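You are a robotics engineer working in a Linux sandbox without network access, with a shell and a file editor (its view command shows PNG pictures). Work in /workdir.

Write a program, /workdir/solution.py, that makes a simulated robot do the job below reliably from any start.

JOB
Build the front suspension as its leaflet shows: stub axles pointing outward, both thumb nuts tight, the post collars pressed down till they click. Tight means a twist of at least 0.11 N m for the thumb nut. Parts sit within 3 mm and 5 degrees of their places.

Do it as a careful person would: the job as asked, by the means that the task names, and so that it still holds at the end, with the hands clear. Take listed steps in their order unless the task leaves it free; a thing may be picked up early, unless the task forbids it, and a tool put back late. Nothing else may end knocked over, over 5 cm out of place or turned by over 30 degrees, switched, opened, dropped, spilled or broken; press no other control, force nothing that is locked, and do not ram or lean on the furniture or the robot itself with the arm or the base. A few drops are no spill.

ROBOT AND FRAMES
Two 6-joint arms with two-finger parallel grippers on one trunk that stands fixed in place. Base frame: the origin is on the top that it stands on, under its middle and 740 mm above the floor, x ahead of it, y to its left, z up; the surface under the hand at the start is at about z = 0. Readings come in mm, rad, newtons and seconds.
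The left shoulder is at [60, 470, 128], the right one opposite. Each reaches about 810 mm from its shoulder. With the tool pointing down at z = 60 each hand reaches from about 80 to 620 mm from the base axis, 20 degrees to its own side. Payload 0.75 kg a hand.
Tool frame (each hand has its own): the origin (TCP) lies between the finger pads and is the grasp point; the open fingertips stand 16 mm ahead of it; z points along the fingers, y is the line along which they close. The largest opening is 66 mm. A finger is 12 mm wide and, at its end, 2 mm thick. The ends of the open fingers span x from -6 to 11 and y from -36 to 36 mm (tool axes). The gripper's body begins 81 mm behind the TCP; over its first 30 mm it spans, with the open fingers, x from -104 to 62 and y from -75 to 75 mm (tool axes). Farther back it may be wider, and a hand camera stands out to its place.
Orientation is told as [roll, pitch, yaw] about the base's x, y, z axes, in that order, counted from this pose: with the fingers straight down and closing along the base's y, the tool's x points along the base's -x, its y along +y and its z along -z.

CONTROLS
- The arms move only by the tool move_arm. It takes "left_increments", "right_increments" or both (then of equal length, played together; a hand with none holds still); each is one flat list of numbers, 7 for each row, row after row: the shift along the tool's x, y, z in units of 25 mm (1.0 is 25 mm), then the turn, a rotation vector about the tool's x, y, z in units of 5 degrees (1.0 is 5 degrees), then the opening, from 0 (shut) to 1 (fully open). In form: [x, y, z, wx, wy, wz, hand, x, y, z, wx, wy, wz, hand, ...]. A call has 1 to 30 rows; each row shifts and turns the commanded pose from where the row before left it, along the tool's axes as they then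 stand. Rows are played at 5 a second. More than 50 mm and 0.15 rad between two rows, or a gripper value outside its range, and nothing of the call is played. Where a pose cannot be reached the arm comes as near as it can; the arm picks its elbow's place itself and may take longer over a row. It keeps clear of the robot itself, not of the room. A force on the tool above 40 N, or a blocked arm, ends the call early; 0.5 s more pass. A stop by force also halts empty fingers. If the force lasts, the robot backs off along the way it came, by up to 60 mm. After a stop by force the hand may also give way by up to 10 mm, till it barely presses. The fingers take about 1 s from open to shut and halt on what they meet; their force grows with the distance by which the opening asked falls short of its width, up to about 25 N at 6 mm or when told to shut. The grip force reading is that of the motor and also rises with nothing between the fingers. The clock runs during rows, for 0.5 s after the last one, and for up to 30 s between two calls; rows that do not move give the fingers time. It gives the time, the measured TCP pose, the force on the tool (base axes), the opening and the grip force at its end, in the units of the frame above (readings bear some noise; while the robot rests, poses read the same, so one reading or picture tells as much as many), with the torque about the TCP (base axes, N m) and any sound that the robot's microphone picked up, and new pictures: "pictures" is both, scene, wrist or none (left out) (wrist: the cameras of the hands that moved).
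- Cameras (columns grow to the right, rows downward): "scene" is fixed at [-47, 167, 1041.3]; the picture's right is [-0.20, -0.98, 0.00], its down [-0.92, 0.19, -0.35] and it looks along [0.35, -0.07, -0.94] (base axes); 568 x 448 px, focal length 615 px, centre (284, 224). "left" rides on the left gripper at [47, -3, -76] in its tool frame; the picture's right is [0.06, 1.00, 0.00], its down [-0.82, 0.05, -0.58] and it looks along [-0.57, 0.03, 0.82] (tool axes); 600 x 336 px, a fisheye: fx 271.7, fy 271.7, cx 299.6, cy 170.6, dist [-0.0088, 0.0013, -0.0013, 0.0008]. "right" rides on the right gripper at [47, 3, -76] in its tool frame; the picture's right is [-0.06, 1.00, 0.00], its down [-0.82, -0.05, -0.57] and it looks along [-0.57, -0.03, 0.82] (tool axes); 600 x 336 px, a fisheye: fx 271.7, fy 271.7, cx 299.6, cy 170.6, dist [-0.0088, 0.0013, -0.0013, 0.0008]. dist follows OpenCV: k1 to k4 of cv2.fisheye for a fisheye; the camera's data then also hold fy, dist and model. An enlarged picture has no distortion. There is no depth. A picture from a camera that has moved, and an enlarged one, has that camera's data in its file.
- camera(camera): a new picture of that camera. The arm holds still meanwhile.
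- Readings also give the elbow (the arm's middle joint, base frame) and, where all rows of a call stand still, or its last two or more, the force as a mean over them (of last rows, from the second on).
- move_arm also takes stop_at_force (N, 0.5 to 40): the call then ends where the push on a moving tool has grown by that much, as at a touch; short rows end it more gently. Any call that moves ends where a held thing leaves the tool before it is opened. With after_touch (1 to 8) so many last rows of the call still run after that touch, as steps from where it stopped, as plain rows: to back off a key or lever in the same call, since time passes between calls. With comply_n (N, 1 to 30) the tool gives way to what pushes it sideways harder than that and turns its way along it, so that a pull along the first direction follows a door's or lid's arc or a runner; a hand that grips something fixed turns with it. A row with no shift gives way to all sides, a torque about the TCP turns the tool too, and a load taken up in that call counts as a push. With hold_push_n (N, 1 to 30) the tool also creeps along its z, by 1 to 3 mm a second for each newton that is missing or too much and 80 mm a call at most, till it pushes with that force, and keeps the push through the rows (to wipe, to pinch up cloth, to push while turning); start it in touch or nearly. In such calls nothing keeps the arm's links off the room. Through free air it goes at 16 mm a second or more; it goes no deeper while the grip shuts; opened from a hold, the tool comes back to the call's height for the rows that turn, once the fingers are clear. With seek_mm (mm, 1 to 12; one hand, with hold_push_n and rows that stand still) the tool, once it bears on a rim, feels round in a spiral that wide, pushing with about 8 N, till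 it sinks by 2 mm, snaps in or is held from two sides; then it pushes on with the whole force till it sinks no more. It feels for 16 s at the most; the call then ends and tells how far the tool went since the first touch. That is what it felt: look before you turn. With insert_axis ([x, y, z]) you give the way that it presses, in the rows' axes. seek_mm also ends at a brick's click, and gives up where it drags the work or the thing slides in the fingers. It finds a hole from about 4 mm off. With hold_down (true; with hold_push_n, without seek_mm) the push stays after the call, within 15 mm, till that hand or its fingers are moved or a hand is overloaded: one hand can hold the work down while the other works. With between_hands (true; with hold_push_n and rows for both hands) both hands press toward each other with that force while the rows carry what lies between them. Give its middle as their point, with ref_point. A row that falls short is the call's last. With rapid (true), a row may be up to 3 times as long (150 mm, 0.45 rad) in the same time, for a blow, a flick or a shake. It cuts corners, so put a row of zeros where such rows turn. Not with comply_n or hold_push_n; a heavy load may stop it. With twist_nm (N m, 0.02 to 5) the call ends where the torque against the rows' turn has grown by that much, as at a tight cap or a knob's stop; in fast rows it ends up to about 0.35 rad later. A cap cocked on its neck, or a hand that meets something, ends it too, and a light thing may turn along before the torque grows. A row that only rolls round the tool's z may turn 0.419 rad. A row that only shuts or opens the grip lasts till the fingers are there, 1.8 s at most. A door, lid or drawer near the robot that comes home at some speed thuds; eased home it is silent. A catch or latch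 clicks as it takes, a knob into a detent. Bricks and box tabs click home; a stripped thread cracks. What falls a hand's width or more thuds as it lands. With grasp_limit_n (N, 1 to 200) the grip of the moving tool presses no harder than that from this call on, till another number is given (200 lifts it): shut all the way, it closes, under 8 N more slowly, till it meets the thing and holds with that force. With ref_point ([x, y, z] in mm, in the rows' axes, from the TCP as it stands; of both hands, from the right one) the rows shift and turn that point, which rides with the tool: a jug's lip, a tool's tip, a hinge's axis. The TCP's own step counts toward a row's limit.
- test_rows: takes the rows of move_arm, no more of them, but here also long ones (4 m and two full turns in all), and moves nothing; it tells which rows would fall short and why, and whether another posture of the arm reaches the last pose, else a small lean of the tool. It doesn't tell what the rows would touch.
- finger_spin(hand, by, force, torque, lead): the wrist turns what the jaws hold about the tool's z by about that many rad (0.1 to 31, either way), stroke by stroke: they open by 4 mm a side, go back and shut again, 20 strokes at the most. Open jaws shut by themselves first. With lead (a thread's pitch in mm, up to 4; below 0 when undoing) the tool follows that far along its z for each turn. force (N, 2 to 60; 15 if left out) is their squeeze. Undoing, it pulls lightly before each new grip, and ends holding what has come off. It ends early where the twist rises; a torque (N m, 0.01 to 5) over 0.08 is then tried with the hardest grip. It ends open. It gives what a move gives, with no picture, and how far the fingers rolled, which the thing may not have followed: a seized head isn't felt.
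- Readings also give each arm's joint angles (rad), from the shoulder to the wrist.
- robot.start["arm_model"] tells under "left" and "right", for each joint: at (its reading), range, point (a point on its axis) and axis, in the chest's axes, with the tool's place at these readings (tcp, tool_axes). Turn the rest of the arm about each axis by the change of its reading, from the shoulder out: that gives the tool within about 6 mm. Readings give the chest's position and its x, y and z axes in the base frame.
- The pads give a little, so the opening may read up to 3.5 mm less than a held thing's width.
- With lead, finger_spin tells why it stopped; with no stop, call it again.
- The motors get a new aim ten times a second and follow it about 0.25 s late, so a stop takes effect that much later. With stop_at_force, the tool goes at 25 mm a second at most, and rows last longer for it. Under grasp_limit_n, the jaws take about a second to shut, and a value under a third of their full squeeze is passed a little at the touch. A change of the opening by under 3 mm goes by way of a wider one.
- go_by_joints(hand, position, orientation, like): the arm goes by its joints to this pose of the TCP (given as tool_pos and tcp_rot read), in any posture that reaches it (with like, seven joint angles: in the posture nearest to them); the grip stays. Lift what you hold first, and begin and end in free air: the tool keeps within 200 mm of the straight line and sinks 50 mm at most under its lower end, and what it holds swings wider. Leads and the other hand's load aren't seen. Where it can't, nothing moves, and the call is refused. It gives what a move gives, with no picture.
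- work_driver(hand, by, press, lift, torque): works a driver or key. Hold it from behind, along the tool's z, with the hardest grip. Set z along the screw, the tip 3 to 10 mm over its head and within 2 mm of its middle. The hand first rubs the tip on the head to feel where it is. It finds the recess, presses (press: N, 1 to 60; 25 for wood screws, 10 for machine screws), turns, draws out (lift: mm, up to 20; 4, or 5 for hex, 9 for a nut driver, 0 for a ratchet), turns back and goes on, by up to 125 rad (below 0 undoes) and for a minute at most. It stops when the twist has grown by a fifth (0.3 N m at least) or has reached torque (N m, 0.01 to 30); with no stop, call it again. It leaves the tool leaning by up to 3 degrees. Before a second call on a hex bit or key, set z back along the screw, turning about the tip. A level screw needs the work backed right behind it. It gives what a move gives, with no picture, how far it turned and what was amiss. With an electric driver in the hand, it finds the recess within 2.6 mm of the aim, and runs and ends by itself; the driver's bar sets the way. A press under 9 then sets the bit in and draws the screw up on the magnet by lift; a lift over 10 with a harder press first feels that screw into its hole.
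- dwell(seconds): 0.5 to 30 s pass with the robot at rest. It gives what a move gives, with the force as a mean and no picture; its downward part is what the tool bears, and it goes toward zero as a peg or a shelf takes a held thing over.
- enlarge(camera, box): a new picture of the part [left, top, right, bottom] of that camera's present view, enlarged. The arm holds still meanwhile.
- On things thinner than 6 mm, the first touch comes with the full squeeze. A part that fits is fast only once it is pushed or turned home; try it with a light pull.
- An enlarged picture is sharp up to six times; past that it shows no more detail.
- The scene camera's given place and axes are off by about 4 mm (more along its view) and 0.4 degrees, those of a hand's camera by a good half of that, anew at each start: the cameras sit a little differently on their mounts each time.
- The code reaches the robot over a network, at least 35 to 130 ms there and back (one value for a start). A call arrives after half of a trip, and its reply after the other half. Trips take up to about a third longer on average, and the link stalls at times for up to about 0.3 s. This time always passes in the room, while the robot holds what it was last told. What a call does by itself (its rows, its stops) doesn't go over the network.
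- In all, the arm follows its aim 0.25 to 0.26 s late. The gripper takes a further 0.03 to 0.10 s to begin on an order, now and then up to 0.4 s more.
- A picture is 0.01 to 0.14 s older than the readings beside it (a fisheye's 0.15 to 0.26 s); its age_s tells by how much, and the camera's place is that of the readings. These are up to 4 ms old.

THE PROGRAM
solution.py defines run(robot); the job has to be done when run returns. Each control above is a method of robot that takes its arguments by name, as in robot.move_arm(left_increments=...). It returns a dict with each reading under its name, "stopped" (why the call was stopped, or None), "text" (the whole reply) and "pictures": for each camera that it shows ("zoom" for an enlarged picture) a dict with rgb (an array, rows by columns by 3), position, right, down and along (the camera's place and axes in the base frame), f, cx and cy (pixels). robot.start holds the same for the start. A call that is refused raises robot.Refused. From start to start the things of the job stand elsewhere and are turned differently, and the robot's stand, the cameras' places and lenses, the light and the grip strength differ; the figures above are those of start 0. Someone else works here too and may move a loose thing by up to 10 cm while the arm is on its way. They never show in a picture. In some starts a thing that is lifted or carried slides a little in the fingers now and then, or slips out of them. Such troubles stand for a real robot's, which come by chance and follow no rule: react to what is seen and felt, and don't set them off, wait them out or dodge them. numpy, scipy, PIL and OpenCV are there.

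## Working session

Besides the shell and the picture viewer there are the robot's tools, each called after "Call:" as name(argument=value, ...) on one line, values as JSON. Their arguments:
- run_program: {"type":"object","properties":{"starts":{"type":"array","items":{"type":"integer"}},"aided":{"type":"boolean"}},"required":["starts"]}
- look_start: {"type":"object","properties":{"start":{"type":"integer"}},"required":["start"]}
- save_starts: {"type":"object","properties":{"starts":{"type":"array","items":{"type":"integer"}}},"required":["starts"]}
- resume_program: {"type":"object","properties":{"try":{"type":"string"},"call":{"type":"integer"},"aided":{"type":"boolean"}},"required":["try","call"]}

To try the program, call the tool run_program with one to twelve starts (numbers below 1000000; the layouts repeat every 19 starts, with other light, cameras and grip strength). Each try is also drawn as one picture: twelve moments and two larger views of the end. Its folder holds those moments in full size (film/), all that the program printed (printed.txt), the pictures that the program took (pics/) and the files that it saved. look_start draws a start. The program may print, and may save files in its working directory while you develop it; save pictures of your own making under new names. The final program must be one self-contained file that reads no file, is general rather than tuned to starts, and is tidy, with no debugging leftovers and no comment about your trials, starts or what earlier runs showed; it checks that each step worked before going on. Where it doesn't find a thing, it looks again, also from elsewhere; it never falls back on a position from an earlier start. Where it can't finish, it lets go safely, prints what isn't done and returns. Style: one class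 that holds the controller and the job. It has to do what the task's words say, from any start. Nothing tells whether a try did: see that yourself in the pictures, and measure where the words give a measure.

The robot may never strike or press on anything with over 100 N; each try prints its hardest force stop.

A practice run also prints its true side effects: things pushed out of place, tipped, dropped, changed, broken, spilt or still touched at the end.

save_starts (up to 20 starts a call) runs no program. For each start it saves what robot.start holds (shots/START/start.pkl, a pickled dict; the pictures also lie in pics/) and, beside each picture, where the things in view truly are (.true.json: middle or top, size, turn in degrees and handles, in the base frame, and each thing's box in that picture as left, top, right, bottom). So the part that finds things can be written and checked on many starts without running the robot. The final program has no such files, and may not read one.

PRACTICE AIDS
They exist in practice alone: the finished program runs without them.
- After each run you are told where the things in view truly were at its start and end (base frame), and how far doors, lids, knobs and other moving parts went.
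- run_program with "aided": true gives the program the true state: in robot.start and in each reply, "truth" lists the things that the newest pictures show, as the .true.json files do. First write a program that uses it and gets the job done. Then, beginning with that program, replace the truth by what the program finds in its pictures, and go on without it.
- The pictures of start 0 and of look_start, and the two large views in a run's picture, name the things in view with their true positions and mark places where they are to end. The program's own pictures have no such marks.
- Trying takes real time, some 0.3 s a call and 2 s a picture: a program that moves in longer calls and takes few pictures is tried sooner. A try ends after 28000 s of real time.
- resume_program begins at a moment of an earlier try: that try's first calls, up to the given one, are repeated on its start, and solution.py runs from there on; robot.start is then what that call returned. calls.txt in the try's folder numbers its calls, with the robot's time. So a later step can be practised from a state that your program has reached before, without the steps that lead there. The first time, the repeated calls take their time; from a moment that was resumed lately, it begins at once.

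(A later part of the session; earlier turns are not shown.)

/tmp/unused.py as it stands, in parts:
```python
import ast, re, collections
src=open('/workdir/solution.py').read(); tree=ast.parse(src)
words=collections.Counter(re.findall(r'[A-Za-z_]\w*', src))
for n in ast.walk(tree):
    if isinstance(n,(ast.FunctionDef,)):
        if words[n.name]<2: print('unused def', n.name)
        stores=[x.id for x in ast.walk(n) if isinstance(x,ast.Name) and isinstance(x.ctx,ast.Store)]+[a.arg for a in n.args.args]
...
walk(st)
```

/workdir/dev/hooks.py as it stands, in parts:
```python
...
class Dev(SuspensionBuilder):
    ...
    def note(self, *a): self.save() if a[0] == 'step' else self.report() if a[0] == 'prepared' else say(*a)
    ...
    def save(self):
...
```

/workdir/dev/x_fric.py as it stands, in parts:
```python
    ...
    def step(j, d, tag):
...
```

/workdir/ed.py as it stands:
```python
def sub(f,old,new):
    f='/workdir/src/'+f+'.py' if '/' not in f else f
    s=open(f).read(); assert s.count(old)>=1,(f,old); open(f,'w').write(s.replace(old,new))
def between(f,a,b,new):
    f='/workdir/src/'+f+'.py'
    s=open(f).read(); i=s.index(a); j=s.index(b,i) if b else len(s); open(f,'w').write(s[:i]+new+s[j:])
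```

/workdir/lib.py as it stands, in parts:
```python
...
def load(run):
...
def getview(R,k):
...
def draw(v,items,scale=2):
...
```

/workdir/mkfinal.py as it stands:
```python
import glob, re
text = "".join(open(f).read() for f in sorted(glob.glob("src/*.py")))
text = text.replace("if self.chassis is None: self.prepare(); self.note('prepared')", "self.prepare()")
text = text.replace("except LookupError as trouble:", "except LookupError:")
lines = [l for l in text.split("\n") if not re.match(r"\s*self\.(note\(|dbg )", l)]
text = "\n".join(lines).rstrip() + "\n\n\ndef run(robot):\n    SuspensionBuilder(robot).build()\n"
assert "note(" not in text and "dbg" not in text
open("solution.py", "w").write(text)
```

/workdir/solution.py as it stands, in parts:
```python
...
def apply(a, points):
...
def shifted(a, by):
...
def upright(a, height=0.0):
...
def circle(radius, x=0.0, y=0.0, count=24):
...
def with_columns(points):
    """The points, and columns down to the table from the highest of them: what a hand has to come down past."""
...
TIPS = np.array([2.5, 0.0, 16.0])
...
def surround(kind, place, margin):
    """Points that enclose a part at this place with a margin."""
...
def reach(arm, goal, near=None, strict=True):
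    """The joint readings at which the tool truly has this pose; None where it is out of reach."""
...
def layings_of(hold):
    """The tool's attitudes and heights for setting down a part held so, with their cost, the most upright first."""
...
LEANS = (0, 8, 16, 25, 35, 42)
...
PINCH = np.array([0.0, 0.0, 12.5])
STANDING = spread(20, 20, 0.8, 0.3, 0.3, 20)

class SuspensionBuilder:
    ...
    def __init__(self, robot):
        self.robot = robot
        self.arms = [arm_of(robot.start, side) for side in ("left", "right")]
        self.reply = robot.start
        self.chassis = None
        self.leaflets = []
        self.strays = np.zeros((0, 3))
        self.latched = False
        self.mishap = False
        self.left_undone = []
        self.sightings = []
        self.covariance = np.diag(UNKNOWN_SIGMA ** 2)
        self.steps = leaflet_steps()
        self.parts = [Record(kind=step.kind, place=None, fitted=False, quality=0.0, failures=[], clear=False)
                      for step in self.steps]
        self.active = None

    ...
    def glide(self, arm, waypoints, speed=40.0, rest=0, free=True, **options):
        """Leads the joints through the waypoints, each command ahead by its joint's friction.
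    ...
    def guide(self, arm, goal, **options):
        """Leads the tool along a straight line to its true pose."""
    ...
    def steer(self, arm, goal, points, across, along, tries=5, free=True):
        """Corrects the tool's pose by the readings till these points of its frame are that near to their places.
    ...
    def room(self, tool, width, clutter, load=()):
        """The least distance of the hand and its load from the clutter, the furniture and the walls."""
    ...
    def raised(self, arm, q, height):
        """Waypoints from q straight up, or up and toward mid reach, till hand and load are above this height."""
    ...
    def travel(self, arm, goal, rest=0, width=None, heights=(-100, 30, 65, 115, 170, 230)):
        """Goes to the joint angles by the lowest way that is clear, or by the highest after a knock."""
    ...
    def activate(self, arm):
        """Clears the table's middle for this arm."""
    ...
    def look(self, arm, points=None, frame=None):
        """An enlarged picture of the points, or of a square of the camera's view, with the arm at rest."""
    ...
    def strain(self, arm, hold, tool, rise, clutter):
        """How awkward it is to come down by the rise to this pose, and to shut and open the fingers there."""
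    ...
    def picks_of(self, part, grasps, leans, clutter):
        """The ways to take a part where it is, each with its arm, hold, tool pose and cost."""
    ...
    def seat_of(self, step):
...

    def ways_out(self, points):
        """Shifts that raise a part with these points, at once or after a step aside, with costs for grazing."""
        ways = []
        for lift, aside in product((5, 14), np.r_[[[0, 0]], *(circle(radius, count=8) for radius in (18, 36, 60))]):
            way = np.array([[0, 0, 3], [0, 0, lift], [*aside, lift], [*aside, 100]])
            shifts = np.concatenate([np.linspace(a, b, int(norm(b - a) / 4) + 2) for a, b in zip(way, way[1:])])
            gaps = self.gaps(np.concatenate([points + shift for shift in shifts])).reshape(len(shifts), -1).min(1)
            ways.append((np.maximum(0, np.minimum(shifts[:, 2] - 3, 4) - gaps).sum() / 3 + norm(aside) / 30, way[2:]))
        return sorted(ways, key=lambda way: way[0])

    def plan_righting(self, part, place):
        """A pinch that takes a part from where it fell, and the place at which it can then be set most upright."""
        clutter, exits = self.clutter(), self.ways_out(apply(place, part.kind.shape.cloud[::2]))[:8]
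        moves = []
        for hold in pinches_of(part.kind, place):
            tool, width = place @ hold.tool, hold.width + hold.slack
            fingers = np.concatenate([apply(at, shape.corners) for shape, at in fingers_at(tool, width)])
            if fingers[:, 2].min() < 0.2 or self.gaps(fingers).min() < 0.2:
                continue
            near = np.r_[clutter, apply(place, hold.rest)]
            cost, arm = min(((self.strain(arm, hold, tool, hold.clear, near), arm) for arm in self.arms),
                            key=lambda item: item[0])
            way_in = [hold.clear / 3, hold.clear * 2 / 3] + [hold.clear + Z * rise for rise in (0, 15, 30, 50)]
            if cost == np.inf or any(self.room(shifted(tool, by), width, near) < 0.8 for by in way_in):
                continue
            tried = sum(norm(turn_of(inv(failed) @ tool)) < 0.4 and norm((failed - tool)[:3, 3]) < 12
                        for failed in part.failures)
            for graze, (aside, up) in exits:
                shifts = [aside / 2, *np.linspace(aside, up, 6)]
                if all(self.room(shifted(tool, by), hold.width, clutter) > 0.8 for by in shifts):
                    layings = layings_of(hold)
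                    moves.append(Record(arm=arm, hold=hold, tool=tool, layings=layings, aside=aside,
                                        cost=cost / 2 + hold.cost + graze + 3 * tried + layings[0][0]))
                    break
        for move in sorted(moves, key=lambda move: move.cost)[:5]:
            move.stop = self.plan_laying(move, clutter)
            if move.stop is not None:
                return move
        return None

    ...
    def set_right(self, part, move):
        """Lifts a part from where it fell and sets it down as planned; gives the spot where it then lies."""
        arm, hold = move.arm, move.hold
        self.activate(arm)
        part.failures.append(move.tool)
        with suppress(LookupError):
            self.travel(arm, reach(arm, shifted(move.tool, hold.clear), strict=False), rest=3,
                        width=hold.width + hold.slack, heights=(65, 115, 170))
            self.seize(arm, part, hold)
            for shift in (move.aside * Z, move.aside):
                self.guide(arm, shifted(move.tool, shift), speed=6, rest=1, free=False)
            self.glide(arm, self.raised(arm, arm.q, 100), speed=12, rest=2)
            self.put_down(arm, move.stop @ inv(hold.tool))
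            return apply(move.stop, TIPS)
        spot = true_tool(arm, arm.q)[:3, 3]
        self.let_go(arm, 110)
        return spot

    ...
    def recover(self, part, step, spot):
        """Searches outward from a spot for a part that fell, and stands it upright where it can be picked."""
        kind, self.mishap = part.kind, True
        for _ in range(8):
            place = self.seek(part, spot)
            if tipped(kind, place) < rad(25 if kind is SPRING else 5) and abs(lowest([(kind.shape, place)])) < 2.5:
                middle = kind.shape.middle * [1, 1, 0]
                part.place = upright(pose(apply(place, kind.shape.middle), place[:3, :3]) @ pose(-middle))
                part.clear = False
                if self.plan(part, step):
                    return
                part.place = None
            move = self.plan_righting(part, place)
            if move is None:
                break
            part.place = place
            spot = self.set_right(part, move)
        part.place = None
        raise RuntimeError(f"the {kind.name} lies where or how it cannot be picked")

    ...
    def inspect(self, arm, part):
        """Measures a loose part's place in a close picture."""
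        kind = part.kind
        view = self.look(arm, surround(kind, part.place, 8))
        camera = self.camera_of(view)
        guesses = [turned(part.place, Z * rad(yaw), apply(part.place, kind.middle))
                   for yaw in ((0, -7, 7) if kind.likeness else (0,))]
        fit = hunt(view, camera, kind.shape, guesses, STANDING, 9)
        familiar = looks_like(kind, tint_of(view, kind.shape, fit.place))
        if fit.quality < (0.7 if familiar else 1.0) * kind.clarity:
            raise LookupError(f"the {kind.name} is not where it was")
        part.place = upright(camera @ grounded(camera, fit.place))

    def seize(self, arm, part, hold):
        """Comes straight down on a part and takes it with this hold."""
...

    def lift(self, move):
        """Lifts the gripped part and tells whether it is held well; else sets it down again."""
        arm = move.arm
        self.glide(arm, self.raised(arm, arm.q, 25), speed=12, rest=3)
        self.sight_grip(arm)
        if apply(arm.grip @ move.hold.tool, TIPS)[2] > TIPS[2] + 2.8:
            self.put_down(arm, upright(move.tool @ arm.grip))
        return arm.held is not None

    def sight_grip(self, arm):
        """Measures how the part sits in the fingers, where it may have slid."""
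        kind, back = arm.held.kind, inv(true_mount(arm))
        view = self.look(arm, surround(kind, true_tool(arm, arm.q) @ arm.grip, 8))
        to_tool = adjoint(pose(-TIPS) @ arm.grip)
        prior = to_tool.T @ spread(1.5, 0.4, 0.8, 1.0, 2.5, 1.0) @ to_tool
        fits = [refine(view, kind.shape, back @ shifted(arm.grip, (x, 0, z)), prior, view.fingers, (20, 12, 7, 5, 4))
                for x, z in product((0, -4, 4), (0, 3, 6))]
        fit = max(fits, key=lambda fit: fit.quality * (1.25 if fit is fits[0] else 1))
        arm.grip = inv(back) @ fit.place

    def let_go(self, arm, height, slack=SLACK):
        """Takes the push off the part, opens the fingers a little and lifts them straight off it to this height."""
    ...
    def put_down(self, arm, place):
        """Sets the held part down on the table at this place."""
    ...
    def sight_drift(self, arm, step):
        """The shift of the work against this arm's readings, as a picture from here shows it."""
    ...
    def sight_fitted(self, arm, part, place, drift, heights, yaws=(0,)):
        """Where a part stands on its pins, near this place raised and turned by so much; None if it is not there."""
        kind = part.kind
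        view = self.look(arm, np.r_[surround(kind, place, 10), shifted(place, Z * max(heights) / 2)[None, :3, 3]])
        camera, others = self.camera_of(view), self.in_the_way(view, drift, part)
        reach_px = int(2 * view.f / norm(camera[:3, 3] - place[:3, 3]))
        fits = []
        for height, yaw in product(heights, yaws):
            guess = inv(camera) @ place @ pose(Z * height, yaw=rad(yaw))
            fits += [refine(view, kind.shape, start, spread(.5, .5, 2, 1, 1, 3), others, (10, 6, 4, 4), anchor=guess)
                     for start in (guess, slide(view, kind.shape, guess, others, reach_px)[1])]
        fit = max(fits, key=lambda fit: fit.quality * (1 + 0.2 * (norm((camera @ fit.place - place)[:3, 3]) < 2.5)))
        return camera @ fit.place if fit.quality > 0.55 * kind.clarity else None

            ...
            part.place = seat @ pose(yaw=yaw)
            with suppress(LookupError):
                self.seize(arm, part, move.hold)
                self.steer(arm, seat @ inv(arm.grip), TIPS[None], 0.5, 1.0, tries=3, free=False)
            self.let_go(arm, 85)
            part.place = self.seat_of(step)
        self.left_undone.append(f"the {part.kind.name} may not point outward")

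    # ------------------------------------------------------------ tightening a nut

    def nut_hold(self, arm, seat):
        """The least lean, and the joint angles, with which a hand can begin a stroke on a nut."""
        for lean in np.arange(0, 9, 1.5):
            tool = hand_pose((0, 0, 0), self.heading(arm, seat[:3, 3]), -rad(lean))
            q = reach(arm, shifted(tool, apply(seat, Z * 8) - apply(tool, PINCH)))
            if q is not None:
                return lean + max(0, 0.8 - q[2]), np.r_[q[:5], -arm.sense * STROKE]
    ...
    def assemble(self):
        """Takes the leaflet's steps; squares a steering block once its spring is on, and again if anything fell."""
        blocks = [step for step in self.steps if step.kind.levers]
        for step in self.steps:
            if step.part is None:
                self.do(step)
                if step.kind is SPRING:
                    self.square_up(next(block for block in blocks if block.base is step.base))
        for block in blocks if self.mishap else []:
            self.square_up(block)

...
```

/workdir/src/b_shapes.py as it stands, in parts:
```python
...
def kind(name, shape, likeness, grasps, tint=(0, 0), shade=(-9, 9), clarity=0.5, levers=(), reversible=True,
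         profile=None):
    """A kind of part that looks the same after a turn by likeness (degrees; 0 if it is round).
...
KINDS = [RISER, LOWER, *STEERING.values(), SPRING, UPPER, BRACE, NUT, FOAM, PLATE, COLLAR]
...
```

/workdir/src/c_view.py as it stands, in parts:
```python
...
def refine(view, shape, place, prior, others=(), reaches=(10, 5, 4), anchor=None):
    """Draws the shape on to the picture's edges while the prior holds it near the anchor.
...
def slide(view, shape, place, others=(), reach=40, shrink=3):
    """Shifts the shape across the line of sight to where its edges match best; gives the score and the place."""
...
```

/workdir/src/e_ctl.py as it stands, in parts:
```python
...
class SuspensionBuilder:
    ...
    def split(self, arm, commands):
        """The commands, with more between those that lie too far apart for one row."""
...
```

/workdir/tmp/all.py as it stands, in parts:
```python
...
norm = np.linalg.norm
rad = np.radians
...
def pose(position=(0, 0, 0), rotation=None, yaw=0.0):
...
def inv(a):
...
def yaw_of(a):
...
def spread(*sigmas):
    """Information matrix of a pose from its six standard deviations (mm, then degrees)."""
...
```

View /tmp/s1.png

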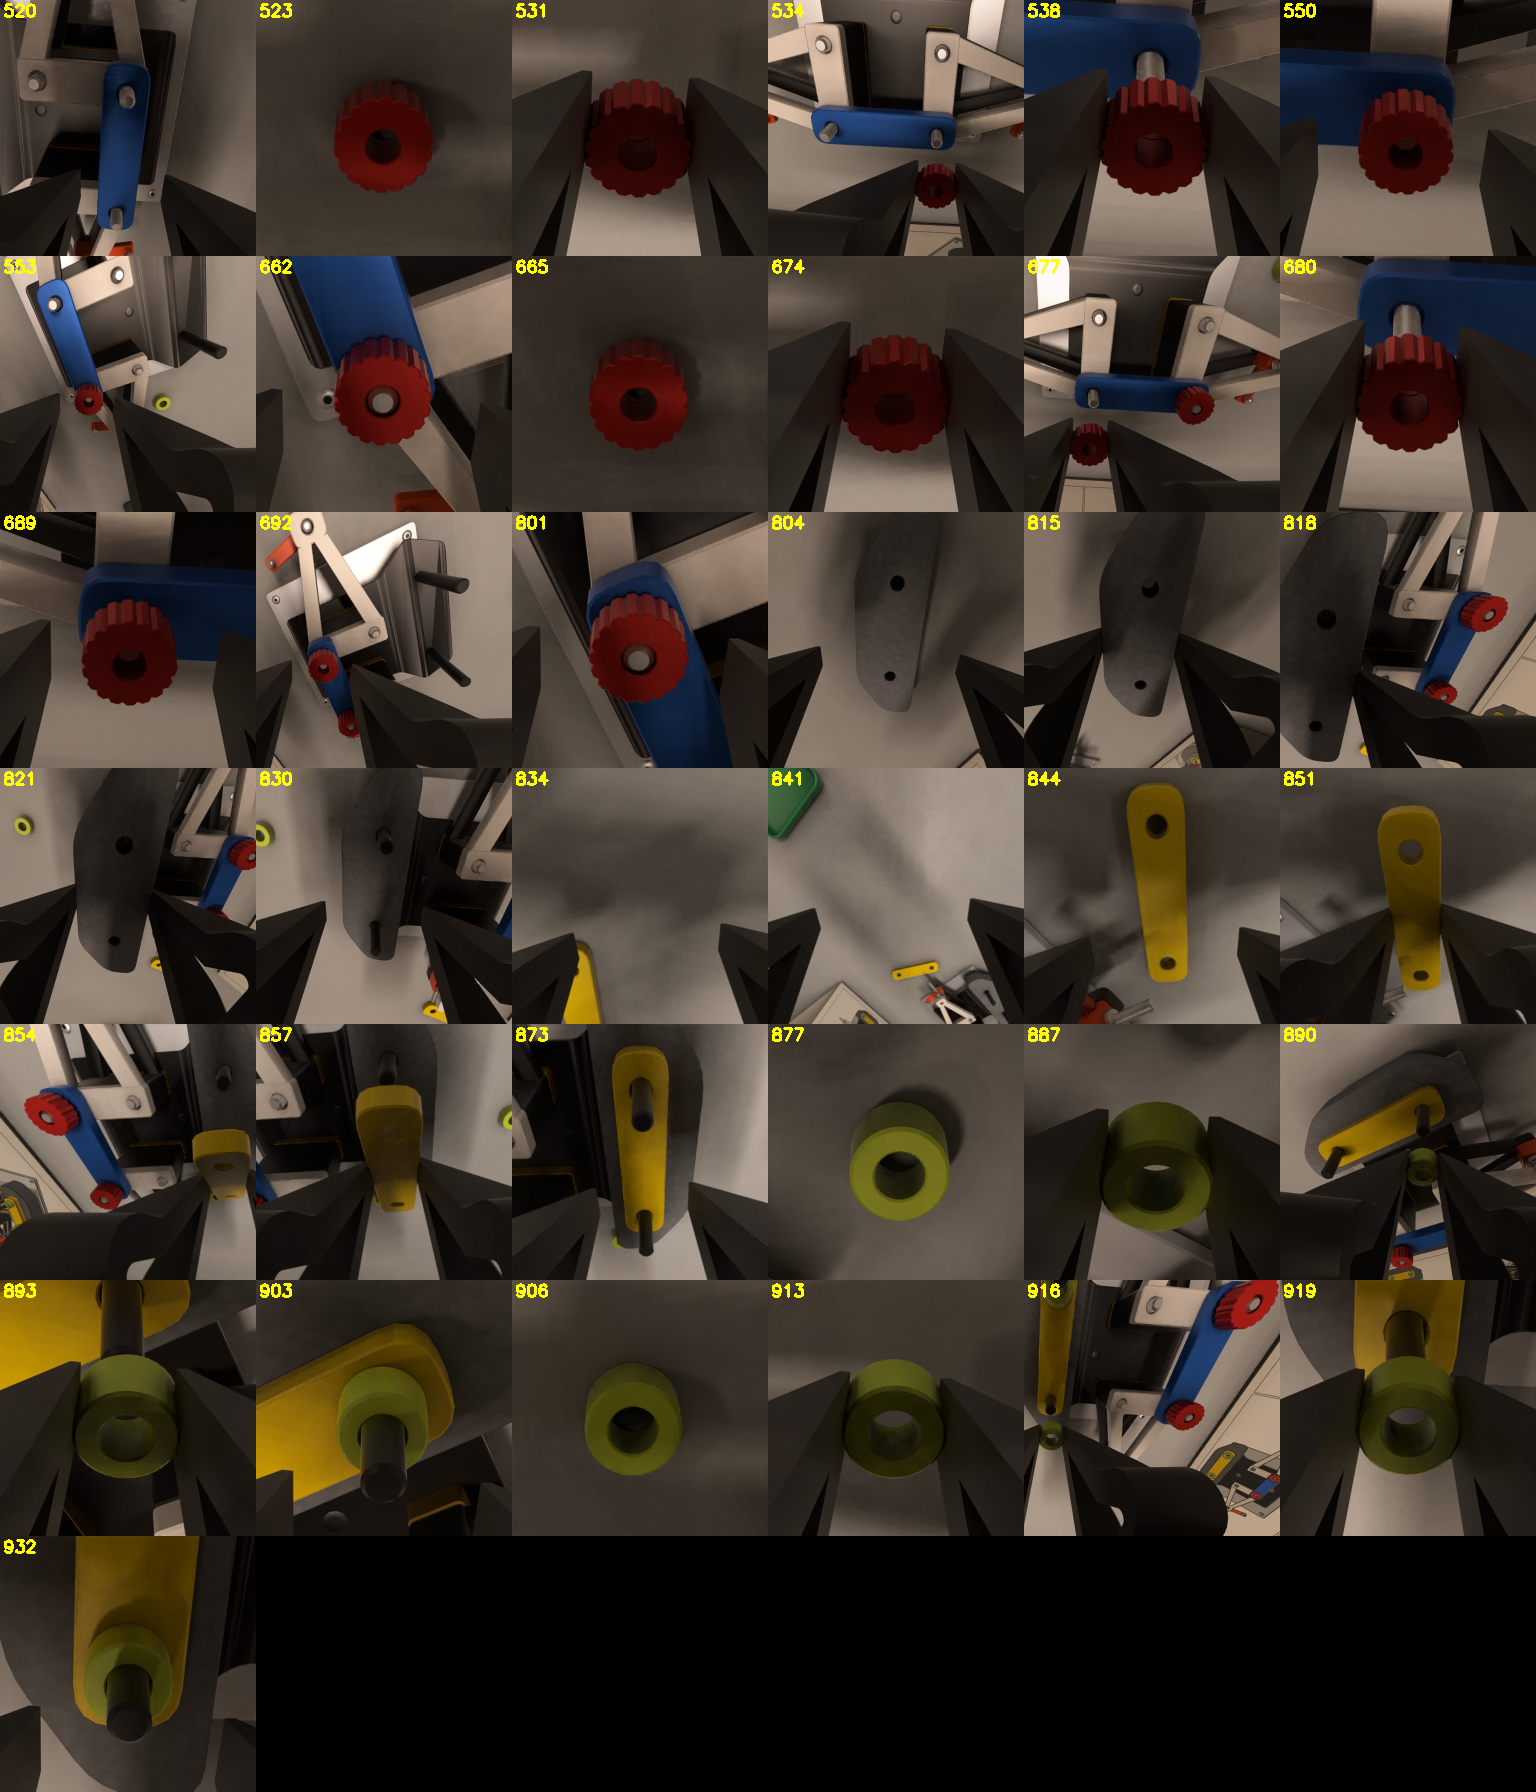

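```bash
cd /workdir && python - <<'EOF'
import cv2, numpy as np
R='runs/035_start126/pics/'
a=cv2.imread(R+'841_zoom.png'); print(a.shape)
h=a.shape[0]
t=[cv2.resize(a[int(h*.68):, int(h*.52):int(h*.84)],(500,500),interpolation=cv2.INTER_CUBIC)]+[cv2.resize(cv2.imread(R+n+'_zoom.png'),(500,500)) for n in ('844','851','692','830','890')]
t=[np.clip(x*1.5,0,255).astype(np.uint8) for x in t]
cv2.imwrite('/tmp/s2.png',np.vstack([np.hstack(t[:3]),np.hstack(t[3:])]))
EOF
sed -n '776,800p' runs/035_start126/calls.txt; for n in 834 841 844 851 854; do cat runs/035_start126/pics/${n}_zoom.json; echo; done
```

```text
(600, 600, 3)
776 1415.8 s dwell
777 1415.9 s enlarge
778 1417.2 s move_arm
779 1418.2 s move_arm
780 1420.8 s move_arm
781 1426.6 s move_arm
782 1427.7 s dwell
783 1427.8 s enlarge
784 1434.8 s move_arm
785 1436.0 s dwell
786 1436.1 s enlarge
787 1437.9 s move_arm
788 1439.5 s move_arm
789 1441.0 s move_arm
790 1442.2 s move_arm
791 1444.3 s move_arm
792 1445.4 s dwell
793 1445.5 s enlarge
794 1450.6 s move_arm
795 1451.7 s dwell
796 1451.9 s enlarge
797 1453.7 s move_arm
798 1454.8 s dwell
799 1454.9 s enlarge
800 1456.9 s move_arm
{"position": [408.7, -144.7, 132.0], "right": [-0.4836, -0.8751, 0.0225], "down": [-0.7221, 0.4133, 0.5548], "along": [-0.4948, 0.252, -0.8317], "f": 668.6, "cx": 325.6, "cy": 526.2, "age_s": 0.215}
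{"position": [224.1, -240.2, 363.6], "right": [-0.7421, 0.669, -0.0423], "down": [0.5899, 0.6817, 0.4327], "along": [0.3184, 0.2962, -0.9005], "f": 536.1, "cx": 298.7, "cy": 437.9, "age_s": 0.206}
{"position": [384.5, -89.7, 123.5], "right": [-0.5104, -0.8593, 0.034], "down": [-0.6328, 0.4021, 0.6617], "along": [-0.5823, 0.3162, -0.749], "f": 686.7, "cx": 338.1, "cy": 539.3, "age_s": 0.195}
{"position": [384.9, -88.6, 106.0], "right": [-0.4982, -0.8661, 0.0405], "down": [-0.6368, 0.3973, 0.6608], "along": [-0.5883, 0.3034, -0.7495], "f": 537.8, "cx": 326.9, "cy": 442.7, "age_s": 0.205}
{"position": [254.5, 13.7, 177.3], "right": [-0.9976, 0.0664, -0.0176], "down": [0.0367, 0.7321, 0.6801], "along": [0.0581, 0.6779, -0.7329], "f": 433.3, "cx": 539.6, "cy": 438.8, "age_s": 0.189}
```

View /tmp/s2.png

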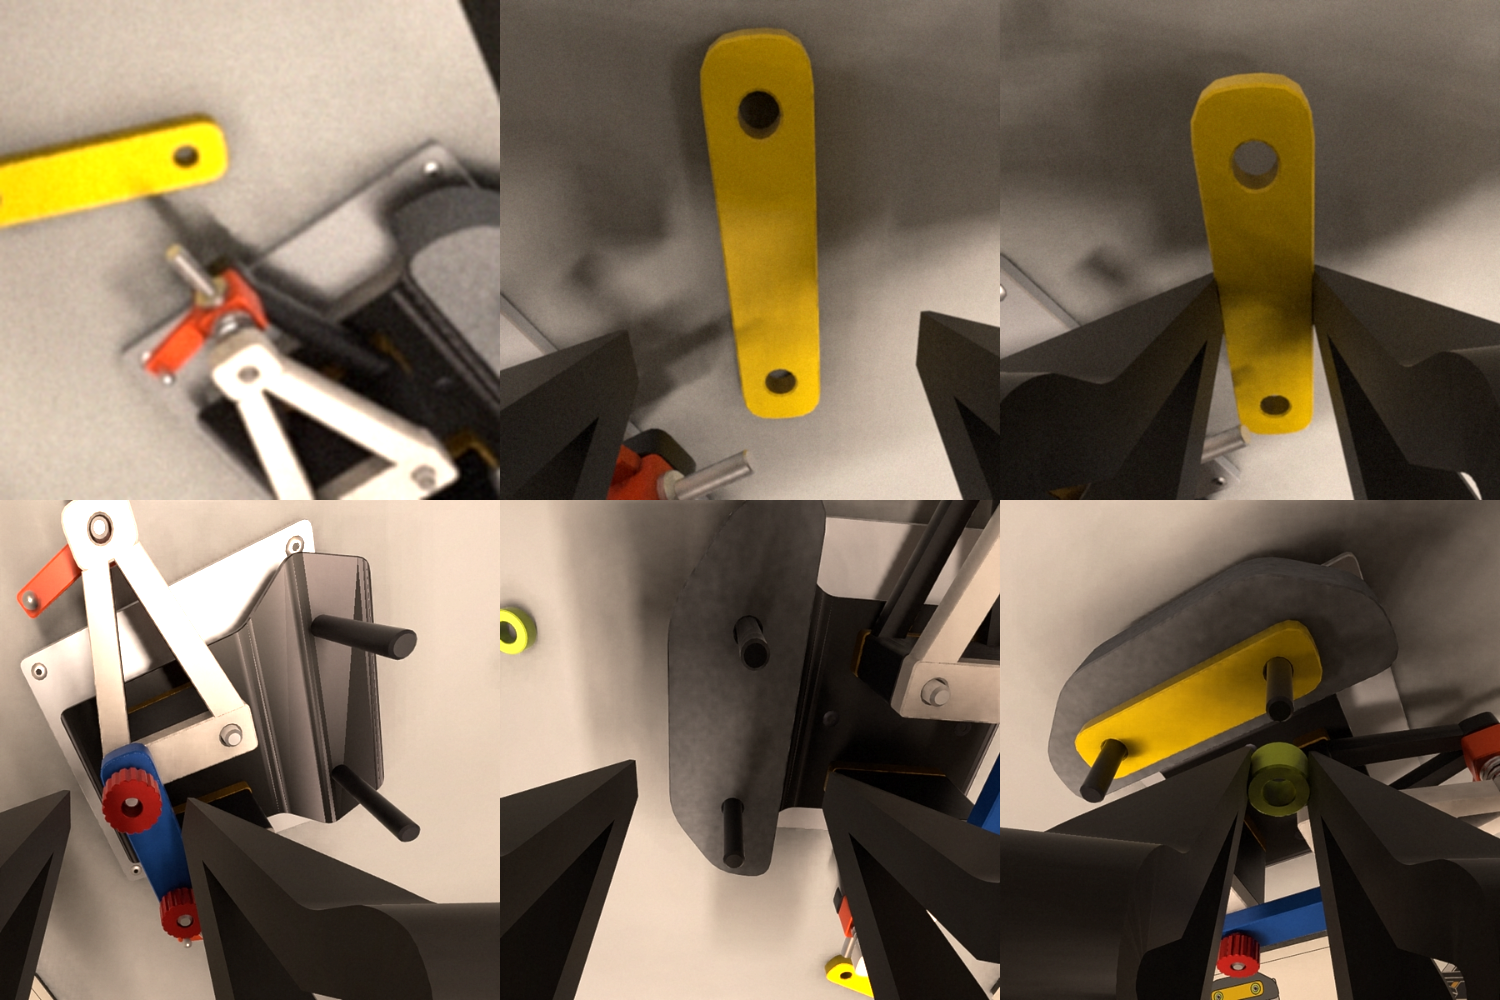

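```bash
cd /workdir && cat lib.py dev/x_yaw.py; cat mock.py | head -80; grep -hE "check .*steering" runs/033_start111/log.txt runs/033_start116/log.txt runs/033_start100/log.txt | cut -c1-150
```

```text
import os,glob,pickle,json
os.environ.setdefault('OMP_NUM_THREADS','1')
open('/workdir/tmp/all.py','w').write(_s:=''.join(open(f).read() for f in sorted(glob.glob('/workdir/src/*.py')))); exec(compile(_s,'/workdir/tmp/all.py','exec'))
from PIL import Image
np.set_printoptions(precision=2,suppress=True,linewidth=220)
def loadpic(f):
    d=json.load(open(f.replace('.png','.json')));d['rgb']=np.array(Image.open(f).convert('RGB'));return d
def load(run):
    d=pickle.load(open(run+'/dump.pkl','rb')); R=Record(**d); R.arms={a['side']:Record(**{'held':None,'sense':np.sign(a['axes'][0,2]),**a}) for a in d['arms']}
    R.files=sorted(glob.glob(run+'/pics/*zoom.png'),key=lambda f:int(os.path.basename(f).split('_')[0])); return R
def getview(R,k):
    p=loadpic(R.files[k]); v=view_of(p); m=R.views[k]; v.rgb=p['rgb']; v.arm=R.arms[m['side']]; v.q=m['q']; v.meta=m
    v.fingers=fingers_at(inv(true_mount(v.arm)),m['width']); v.camera=true_tool(v.arm,v.q)@true_mount(v.arm); return v
def draw(v,items,scale=2):
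    im=cv2.resize(v.rgb,None,fx=scale,fy=scale,interpolation=cv2.INTER_CUBIC)
    for k,it in enumerate(items):
        sh,pl=it[:2]; oth=it[2] if len(it)>2 else ()
        seen,px,n,w=trace(v,sh,pl,oth)
        for p,ww in zip((px+0.5)*scale-0.5,w):
            if ww>0.1: cv2.circle(im,(int(round(p[0])),int(round(p[1]))),0 if scale<2 else 1,[(0,255,0),(255,0,255),(0,255,255),(255,255,0)][k%4],-1)
    return im
START = int(os.getcwd().split('start')[-1])
MODE = START % 4
def lower(b, arm, place):
    if arm.held.kind.levers:
        place = place @ pose(yaw=rad(12 if (START // 4 + (arm.held.kind is STEERING[1])) % 2 else -12))
    return SuspensionBuilder.lower(b, arm, place)
def sight_fitted(b, arm, part, place, drift, heights, yaws=(0,)):
    if part.kind.levers and not part.fitted:
        return place
    return SuspensionBuilder.sight_fitted(b, arm, part, place, drift, heights, yaws)
def square_up(b, step):
    b.mishap = MODE == 1
    if MODE == 0 or b.steps[-1].part: SuspensionBuilder.square_up(b, step)
def body(b):
    if MODE < 2: Dev.lower, Dev.sight_fitted, Dev.square_up = lower, sight_fitted, square_up
    b.build()
def run(robot): main(robot, body)
from dr import *
import sys,time
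res={**pickle.load(open('tmp/mo0.pkl','rb')),**pickle.load(open('tmp/mo1.pkl','rb'))}
for n,c in enumerate(sorted(cases(),key=lambda c:c.kind.name)):
    if res.get(c.name) is None or c.name not in sys.argv[1:]: continue
    B=builder(c); place=res[c.name]
    part=next(p for p in B.parts if p.kind is c.kind and p.place is None)
    m=B.plan_righting(part,place); part.place=place
    log=[]
    def play(arm,commands,**o):
        for q in commands:
            arm.command=q; arm.q=q.copy(); t=true_tool(arm,q)
            arm.width=max(arm.opening*OPEN,m.hold.width if arm is m.arm else 0)
        log.append((arm.side[0],len(commands),np.round(t[:3,3]).astype(int).tolist(),round(np.degrees(tilt_of(t@FLIP))),round(arm.width)))
        return ''
    for a in B.arms: a.band=np.zeros((2,6))+[[-1e-5],[1e-5]]
    B.play=play; B.sight_grip=lambda arm:None; B.reply={'left_gripper_force':0,'right_gripper_force':0}
    print(c.name,c.kind.name,B.set_right(part,m)); print(log)
 470  77 c258 v53 check left steering block 0.50 418.81 [-0.    0.37 -0.25 -1.21  0.11  0.01] [0.5 0.5] 0.49
 527  81 c290 v58 check right steering block 0.56 414.29 [ 0.42  0.64 -0.81  0.93  0.16  0.4 ] [0.56 0.55] 0.23
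 581  86 c323 v65 check left steering block 0.63 331.95 [-0.58 -0.56 -0.73 -1.47 -0.01  0.13] [0.05 0.04] 0.63
 632  91 c357 v72 check right steering block 0.69 326.78 [-0.07  0.08 -0.62  0.98  0.46  0.16] [0.06 0.05] 0.69
2078 320 c1112 v193 check left steering block 0.56 340.00 [-0.21 -0.16  0.14  0.12  0.09 -0.38] [0.04 0.06] 0.56
2090 323 c1118 v195 check right steering block 0.62 362.75 [-0.38 -0.34 -0.06  0.13  0.72 14.82] [0.05 0.05] 0.62
2109 326 c1131 v197 check right steering block 0.58 347.51 [0.2  0.14 0.01 0.04 0.81 0.59] [0.05 0.07] 0.58
 600  92 c325 v63 check left steering block 0.54 339.55 [ -0.32   0.21  -0.27  -0.85  -0.07 -11.78] [0.08 0.08] 0.54
 626  94 c344 v65 check left steering block 0.62 353.39 [-0.58  0.15 -0.1  -0.66  0.3  -0.89] [0.06 0.05] 0.62
 680  99 c378 v72 check right steering block 0.63 316.41 [-0.26 -0.38 -0.1   0.53  0.2  10.84] [0.03 0.03] 0.63
 706 101 c397 v74 check right steering block 0.61 313.81 [-0.15 -0.47  0.31  0.41  0.51 -0.07] [0.05 0.03] 0.61
 589  84 c329 v63 check left steering block 0.56 334.82 [ -0.43  -0.45  -0.33  -0.64   0.06 -11.82] [0.07 0.09] 0.56
 607  86 c342 v65 check left steering block 0.65 332.48 [-0.37 -0.52 -0.47 -0.93  0.34 -0.38] [0.05 0.05] 0.65
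 656  90 c376 v72 check right steering block 0.61 338.38 [ 0.04  0.06 -0.38  0.46  0.26 12.43] [0.05 0.04] 0.61
 678  93 c391 v74 check right steering block 0.65 312.73 [ 0.14  0.36 -0.63  0.68  0.62  0.04] [0.07 0.08] 0.65
```

```bash
cd /workdir && export OMP_NUM_THREADS=1 && cat > /tmp/t1.py <<'EOF'
import sys; sys.path.insert(0,'/workdir')
from lib import *
import time
K={k.name:k for k in KINDS}
tiles=[]
for run in sys.argv[1:]:
    R=load(run)
    L=[l.split() for l in open(run+'/log.txt') if ' check ' in l and 'steering' in l]
    for w in L:
        k=int(w[3][1:]); v=getview(R,k); m=v.meta
        if sum(f for _,_,f in m['parts'])<17: continue
        name=' '.join(w[5:8]); kind=K[name]
        parts=[(K[n],p) for n,p,f in m['parts'] if f]
        place=next(p for kk,p in parts if kk is kind)
        back=inv(v.camera); others=v.fingers+[(kk.shape,back@p) for kk,p in parts if kk is not kind]
        t=time.time(); out=[]
        for yaw in range(-180,180,6):
            guess=back@place@pose(yaw=rad(yaw))
            for start in (guess, slide(v,kind.shape,guess,others,int(2*v.f/norm(v.camera[:3,3]-place[:3,3])))[1]):
                f=refine(v,kind.shape,start,spread(.5,.5,2,1,1,3),others,(10,6,4,4),anchor=guess)
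                out.append((f.quality,f.count,np.degrees(yaw_of(inv(place)@v.camera@f.place))))
        out.sort(reverse=True); b=out[0]
        o=next(x for x in out if abs(x[2]-b[2])>15)
        print(run,k,name,np.array(b),np.array(o),'%.1fs'%(time.time()-t))
        tiles.append(cv2.resize(draw(v,[(kind.shape,back@place@pose(yaw=rad(b[2])),others)],1),(380,380)))
while len(tiles)%4: tiles.append(tiles[0]*0)
Image.fromarray(np.vstack([np.hstack(tiles[i:i+4]) for i in range(0,len(tiles),4)])).save('/tmp/s3.png')
EOF
python /tmp/t1.py runs/033_start111 runs/033_start116 runs/033_start101 runs/033_start109
```

```text
runs/033_start111 193 left steering block [  0.56 341.27   0.41] [  0.37 186.16 -89.23] 7.8s
runs/033_start111 195 right steering block [  0.62 362.04  14.67] [  0.35 269.05 104.92] 7.4s
runs/033_start111 197 right steering block [  0.58 347.14   0.4 ] [  0.39 176.68  89.94] 7.7s
runs/033_start101 139 left steering block [  0.64 354.74 -11.89] [   0.35  261.37 -102.47] 8.5s
runs/033_start101 141 left steering block [  0.6  351.65  -0.26] [  0.38 177.86 -89.24] 6.9s
runs/033_start101 143 right steering block [  0.59 360.11  12.  ] [  0.37 258.67 101.89] 6.7s
runs/033_start101 145 right steering block [  0.58 342.86   0.08] [  0.39 181.33  89.5 ] 6.6s
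runs/033_start109 129 left steering block [  0.54 356.91 -12.33] [   0.32  269.99 -102.67] 7.9s
runs/033_start109 131 left steering block [  0.51 343.66   0.74] [  0.28 187.87 -89.64] 6.1s
runs/033_start109 133 right steering block [  0.55 363.19  12.23] [  0.32 248.95 101.42] 6.2s
runs/033_start109 135 right steering block [  0.52 336.11   0.14] [  0.36 173.32  89.81] 7.2s
```

View /tmp/s3.png

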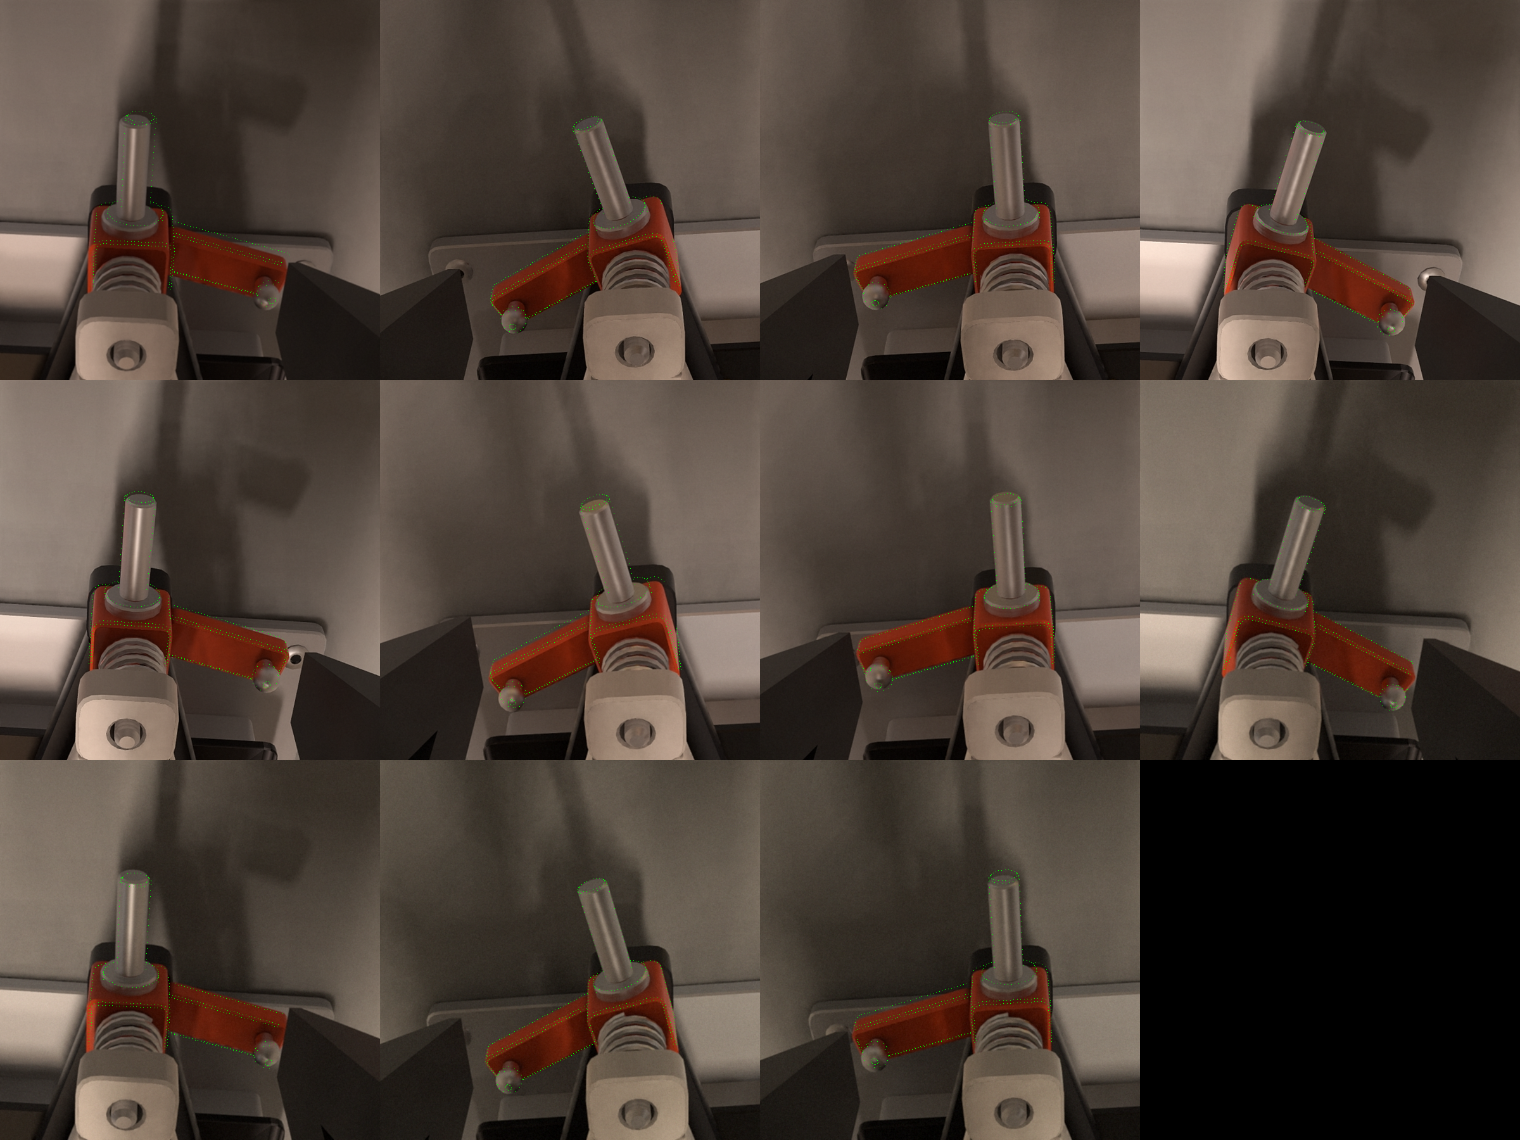

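```bash
cd /workdir && cp -r src old/src_035 && cp solution.py old/solution_035.py && cat > /tmp/e2.py <<'EOF'
import sys; sys.path.insert(0, '/workdir')
from ed import sub, between
between('g_rescue', '    def ways_out(', '    def plan_righting(', '''    def ways_out(self, points, radii=(18, 36, 60)):
        """Shifts that raise a part with these points, at once or after a step aside, with costs for grazing."""
        ways = []
        for lift, aside in product((5, 14), np.vstack([[0, 0], *(circle(radius, count=8) for radius in radii)])):
            way = np.array([[0, 0, 3], [0, 0, lift], [*aside, lift], [*aside, 100]])
            shifts = np.concatenate([np.linspace(a, b, int(norm(b - a) / 4) + 2) for a, b in zip(way, way[1:])])
            gaps = self.gaps(np.concatenate([points + shift for shift in shifts])).reshape(len(shifts), -1).min(1)
            ways.append((np.maximum(0, np.minimum(shifts[:, 2] - 3, 4) - gaps).sum() / 3 + norm(aside) / 30, way[2:]))
        return sorted(ways, key=lambda way: way[0])

    def open_way(self, ways, tool, width, clutter):
        """The cost and the step aside of the first of these ways out that has room for the hand; else None."""
        for cost, (aside, up) in ways:
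            if all(self.room(shifted(tool, by), width, clutter) > 0.8 for by in [aside / 2, *np.linspace(aside, up, 6)]):
                return cost, aside
        return None

    def step_aside(self, arm, tool, aside):
        """Raises the held part a little and moves it out from under what overhangs it."""
        for shift in (aside * Z, aside):
            self.guide(arm, shifted(tool, shift), speed=6, rest=1, free=False)

''')
between('g_rescue', '            for graze, (aside, up) in exits:', '        for move in sorted(moves', '''            if way := self.open_way(exits, tool, hold.width, clutter):
                layings = layings_of(hold)
                moves.append(Record(arm=arm, hold=hold, tool=tool, layings=layings, aside=way[1],
                                    cost=cost / 2 + hold.cost + way[0] + 3 * tried + layings[0][0]))
''')
sub('g_rescue', '''            for shift in (move.aside * Z, move.aside):
                self.guide(arm, shifted(move.tool, shift), speed=6, rest=1, free=False)
''', '''            self.step_aside(arm, move.tool, move.aside)
''')
sub('g_rescue', "kind, self.mishap = part.kind, True", "kind = part.kind")
sub('e_ctl', "        self.mishap = False\n", "")
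sub('e_ctl', "STANDING = ", "SWING = rad(45)\nSTANDING = ")
between('h_job', '    def lift(', '    def sight_grip(', '''    def lift(self, move):
        """Lifts the gripped part past whatever overhangs it and tells whether it is held well; else sets it down."""
        arm = move.arm
        points = apply(arm.held.place, arm.held.kind.shape.cloud[::2])
        if self.ways_out(points, ())[0][0] > 0.5:
            way = self.open_way(self.ways_out(points), move.tool, arm.width, self.clutter())
            self.note('aside', way, self.ways_out(points, ())[0][0])
            if way:
                self.step_aside(arm, move.tool, way[1])
                move.tool = shifted(move.tool, way[1] * [1, 1, 0])
        self.glide(arm, self.raised(arm, arm.q, 25), speed=12, rest=3)
        self.sight_grip(arm)
        if apply(arm.grip @ move.hold.tool, TIPS)[2] > TIPS[2] + 2.8:
            self.put_down(arm, upright(move.tool @ arm.grip))
        return arm.held is not None

''')
sub('h_job', '''        view = self.look(arm, np.r_[surround(kind, place, 10), shifted(place, Z * max(heights) / 2)[None, :3, 3]])
''', '''        outlines = [surround(kind, place @ pose(yaw=rad(yaw)), 10 if yaw == 0 else 0) for yaw in yaws]
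        view = self.look(arm, np.vstack([*outlines, place[:3, 3] + Z * max(heights) / 2]))
''')
between('h_job', '    def square_up(', '    # ------------------------------------------------------------ tightening', '''    def plan_swing(self, part, goal):
        """The easiest way to take a steering block by a lever and to turn it to the goal."""
        clutter = with_columns(self.clutter(skip=part))
        moves = list(self.picks_of(part, part.kind.levers, LEANS[:4], clutter))
        for move in moves:
            move.cost += self.strain(move.arm, move.hold, goal @ move.hold.tool, move.hold.clear, clutter)
        return min(moves, key=lambda move: move.cost / 2 + (move.arm is not self.active))

    def swing(self, move, part, seat, yaw):
        """Turns a steering block on its pin from this yaw toward its seat; gives the yaw that is left."""
        arm, left = move.arm, yaw - np.clip(yaw, -SWING, SWING)
        part.place = seat @ pose(yaw=yaw)
        with suppress(LookupError):
            self.seize(arm, part, move.hold)
            for yaw in np.linspace(yaw, left, int(abs(yaw - left) / rad(15)) + 2)[1:]:
                self.steer(arm, seat @ pose(yaw=yaw) @ inv(arm.grip), TIPS[None], 0.5, 1.0, tries=3, free=False)
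        self.let_go(arm, 85)
        return yaw

    def square_up(self, step):
        """Sees that a steering block points its stub axle outward; else turns it there."""
        part, yaw = step.part, 0.0
        for _ in range(9):
            part.place = self.seat_of(step) @ pose(yaw=yaw)
            move = self.plan_swing(part, part.place @ pose(yaw=-np.clip(yaw, -SWING, SWING)))
            if move.cost == np.inf:
                break
            arm = move.arm
            self.activate(arm)
            self.travel(arm, self.raised(arm, reach(arm, move.tool), 85)[-1], rest=3, width=40)
            drift = self.sight_drift(arm, step)
            seat = drift @ self.seat_of(step)
            place = self.sight_fitted(arm, part, seat, drift, [0], range(-180, 180, 6))
            if place is None:
                part.failures.append(move.tool)
                continue
            expected, yaw = yaw, yaw_of(inv(seat) @ place)
            if abs(yaw) < rad(2.5):
                part.place = self.seat_of(step)
                return
            if abs(yaw - expected) < rad(18):
                yaw = self.swing(move, part, seat, yaw)
        self.left_undone.append(f"the {part.kind.name} may not point outward")

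''')
sub('h_job', "and again if anything fell.", "and again at the end.")
sub('h_job', "for block in blocks if self.mishap else []:", "for block in blocks:")
EOF
python /tmp/e2.py && python mkfinal.py && awk 'length>120 {print FILENAME": "FNR": "length": "$0}' solution.py; python /tmp/unused.py; cat dr.py | head -60
```

```text
solution.py: 1498: 121:             if all(self.room(shifted(tool, by), width, clutter) > 0.8 for by in [aside / 2, *np.linspace(aside, up, 6)]):
unused def __init__
unused var split self
unused var load_of self
unused var viewpoint self
unused var heading self
from lib import *
def cases(pat='runs/031_*'):
    for f in sorted(glob.glob(pat+'/drops.pkl')):
        run=os.path.dirname(f); D=pickle.load(open(f,'rb')); R=load(run); used=[]
        for k,d in enumerate(D):
            h=d['held'][:3,3]
            c=[t for t in d['truth'] if t['name']==d['kind'] and all(np.abs(np.array(t['centre'])-u).max()>1.5 for u in used)]
            c.sort(key=lambda t:np.hypot(*(np.array(t['centre'])-h)[:2])+ 60*(t['tilt']==0 and t['centre'][2]>26))
            if not c: continue
            used.append(np.array(c[0]['centre']))
            yield Record(name='%s/%d'%(run.split('start')[1],k),R=R,d=d,t=c[0],at=np.array(c[0]['centre']),kind=next(x for x in KINDS if x.name==d['kind']))
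START=pickle.load(open('shots/0/start.pkl','rb'))
def builder(c):
    R=c.R; B=SuspensionBuilder(Record(start=START)); B.arms=list(R.arms.values()); B.chassis=R.chassis; B.leaflets=[(LEAFLET if s else LEAFLET_ZONE,p) for s,p in R.leaf]
    B.note=lambda *a:None
    for p,(n,pl,f) in zip(B.parts,R.views[c.d['views'][0]]['parts']): p.place,p.fitted=pl,f
    return B
def crop(v,at,mm=130,size=200,im=None):
    p=apply(inv(v.camera),at); px=project(v,p); s=mm*v.f/p[2]; im=v.rgb if im is None else im; z=im.shape[0]/v.rgb.shape[0]
    M=np.array([[size/s/z,0,size/2-px[0]*size/s],[0,size/s/z,size/2-px[1]*size/s]])
    return cv2.warpAffine(im,M,(size,size),flags=cv2.INTER_AREA)
def sheet(ims,n,f='tmp/a.png'):
    ims=ims+[np.zeros_like(ims[0])]*(-len(ims)%n)
    Image.fromarray(np.vstack([np.hstack(ims[i:i+n]) for i in range(0,len(ims),n)])).save(f)
if __name__=='__main__':
    ims=[]
    for c in sorted(cases(),key=lambda c:c.kind.name):
        if np.hypot(*(c.at-c.d['held'][:3,3])[:2])>125: continue
        v=getview(c.R,c.d['views'][0]); im=crop(v,c.at,mm=max(60,3*c.kind.radius),size=160)
        cv2.putText(im,'%s %d'%(c.name,c.t['tilt']),(2,12),0,0.45,(0,255,0),1); ims.append(im)
    sheet(ims,9)
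```

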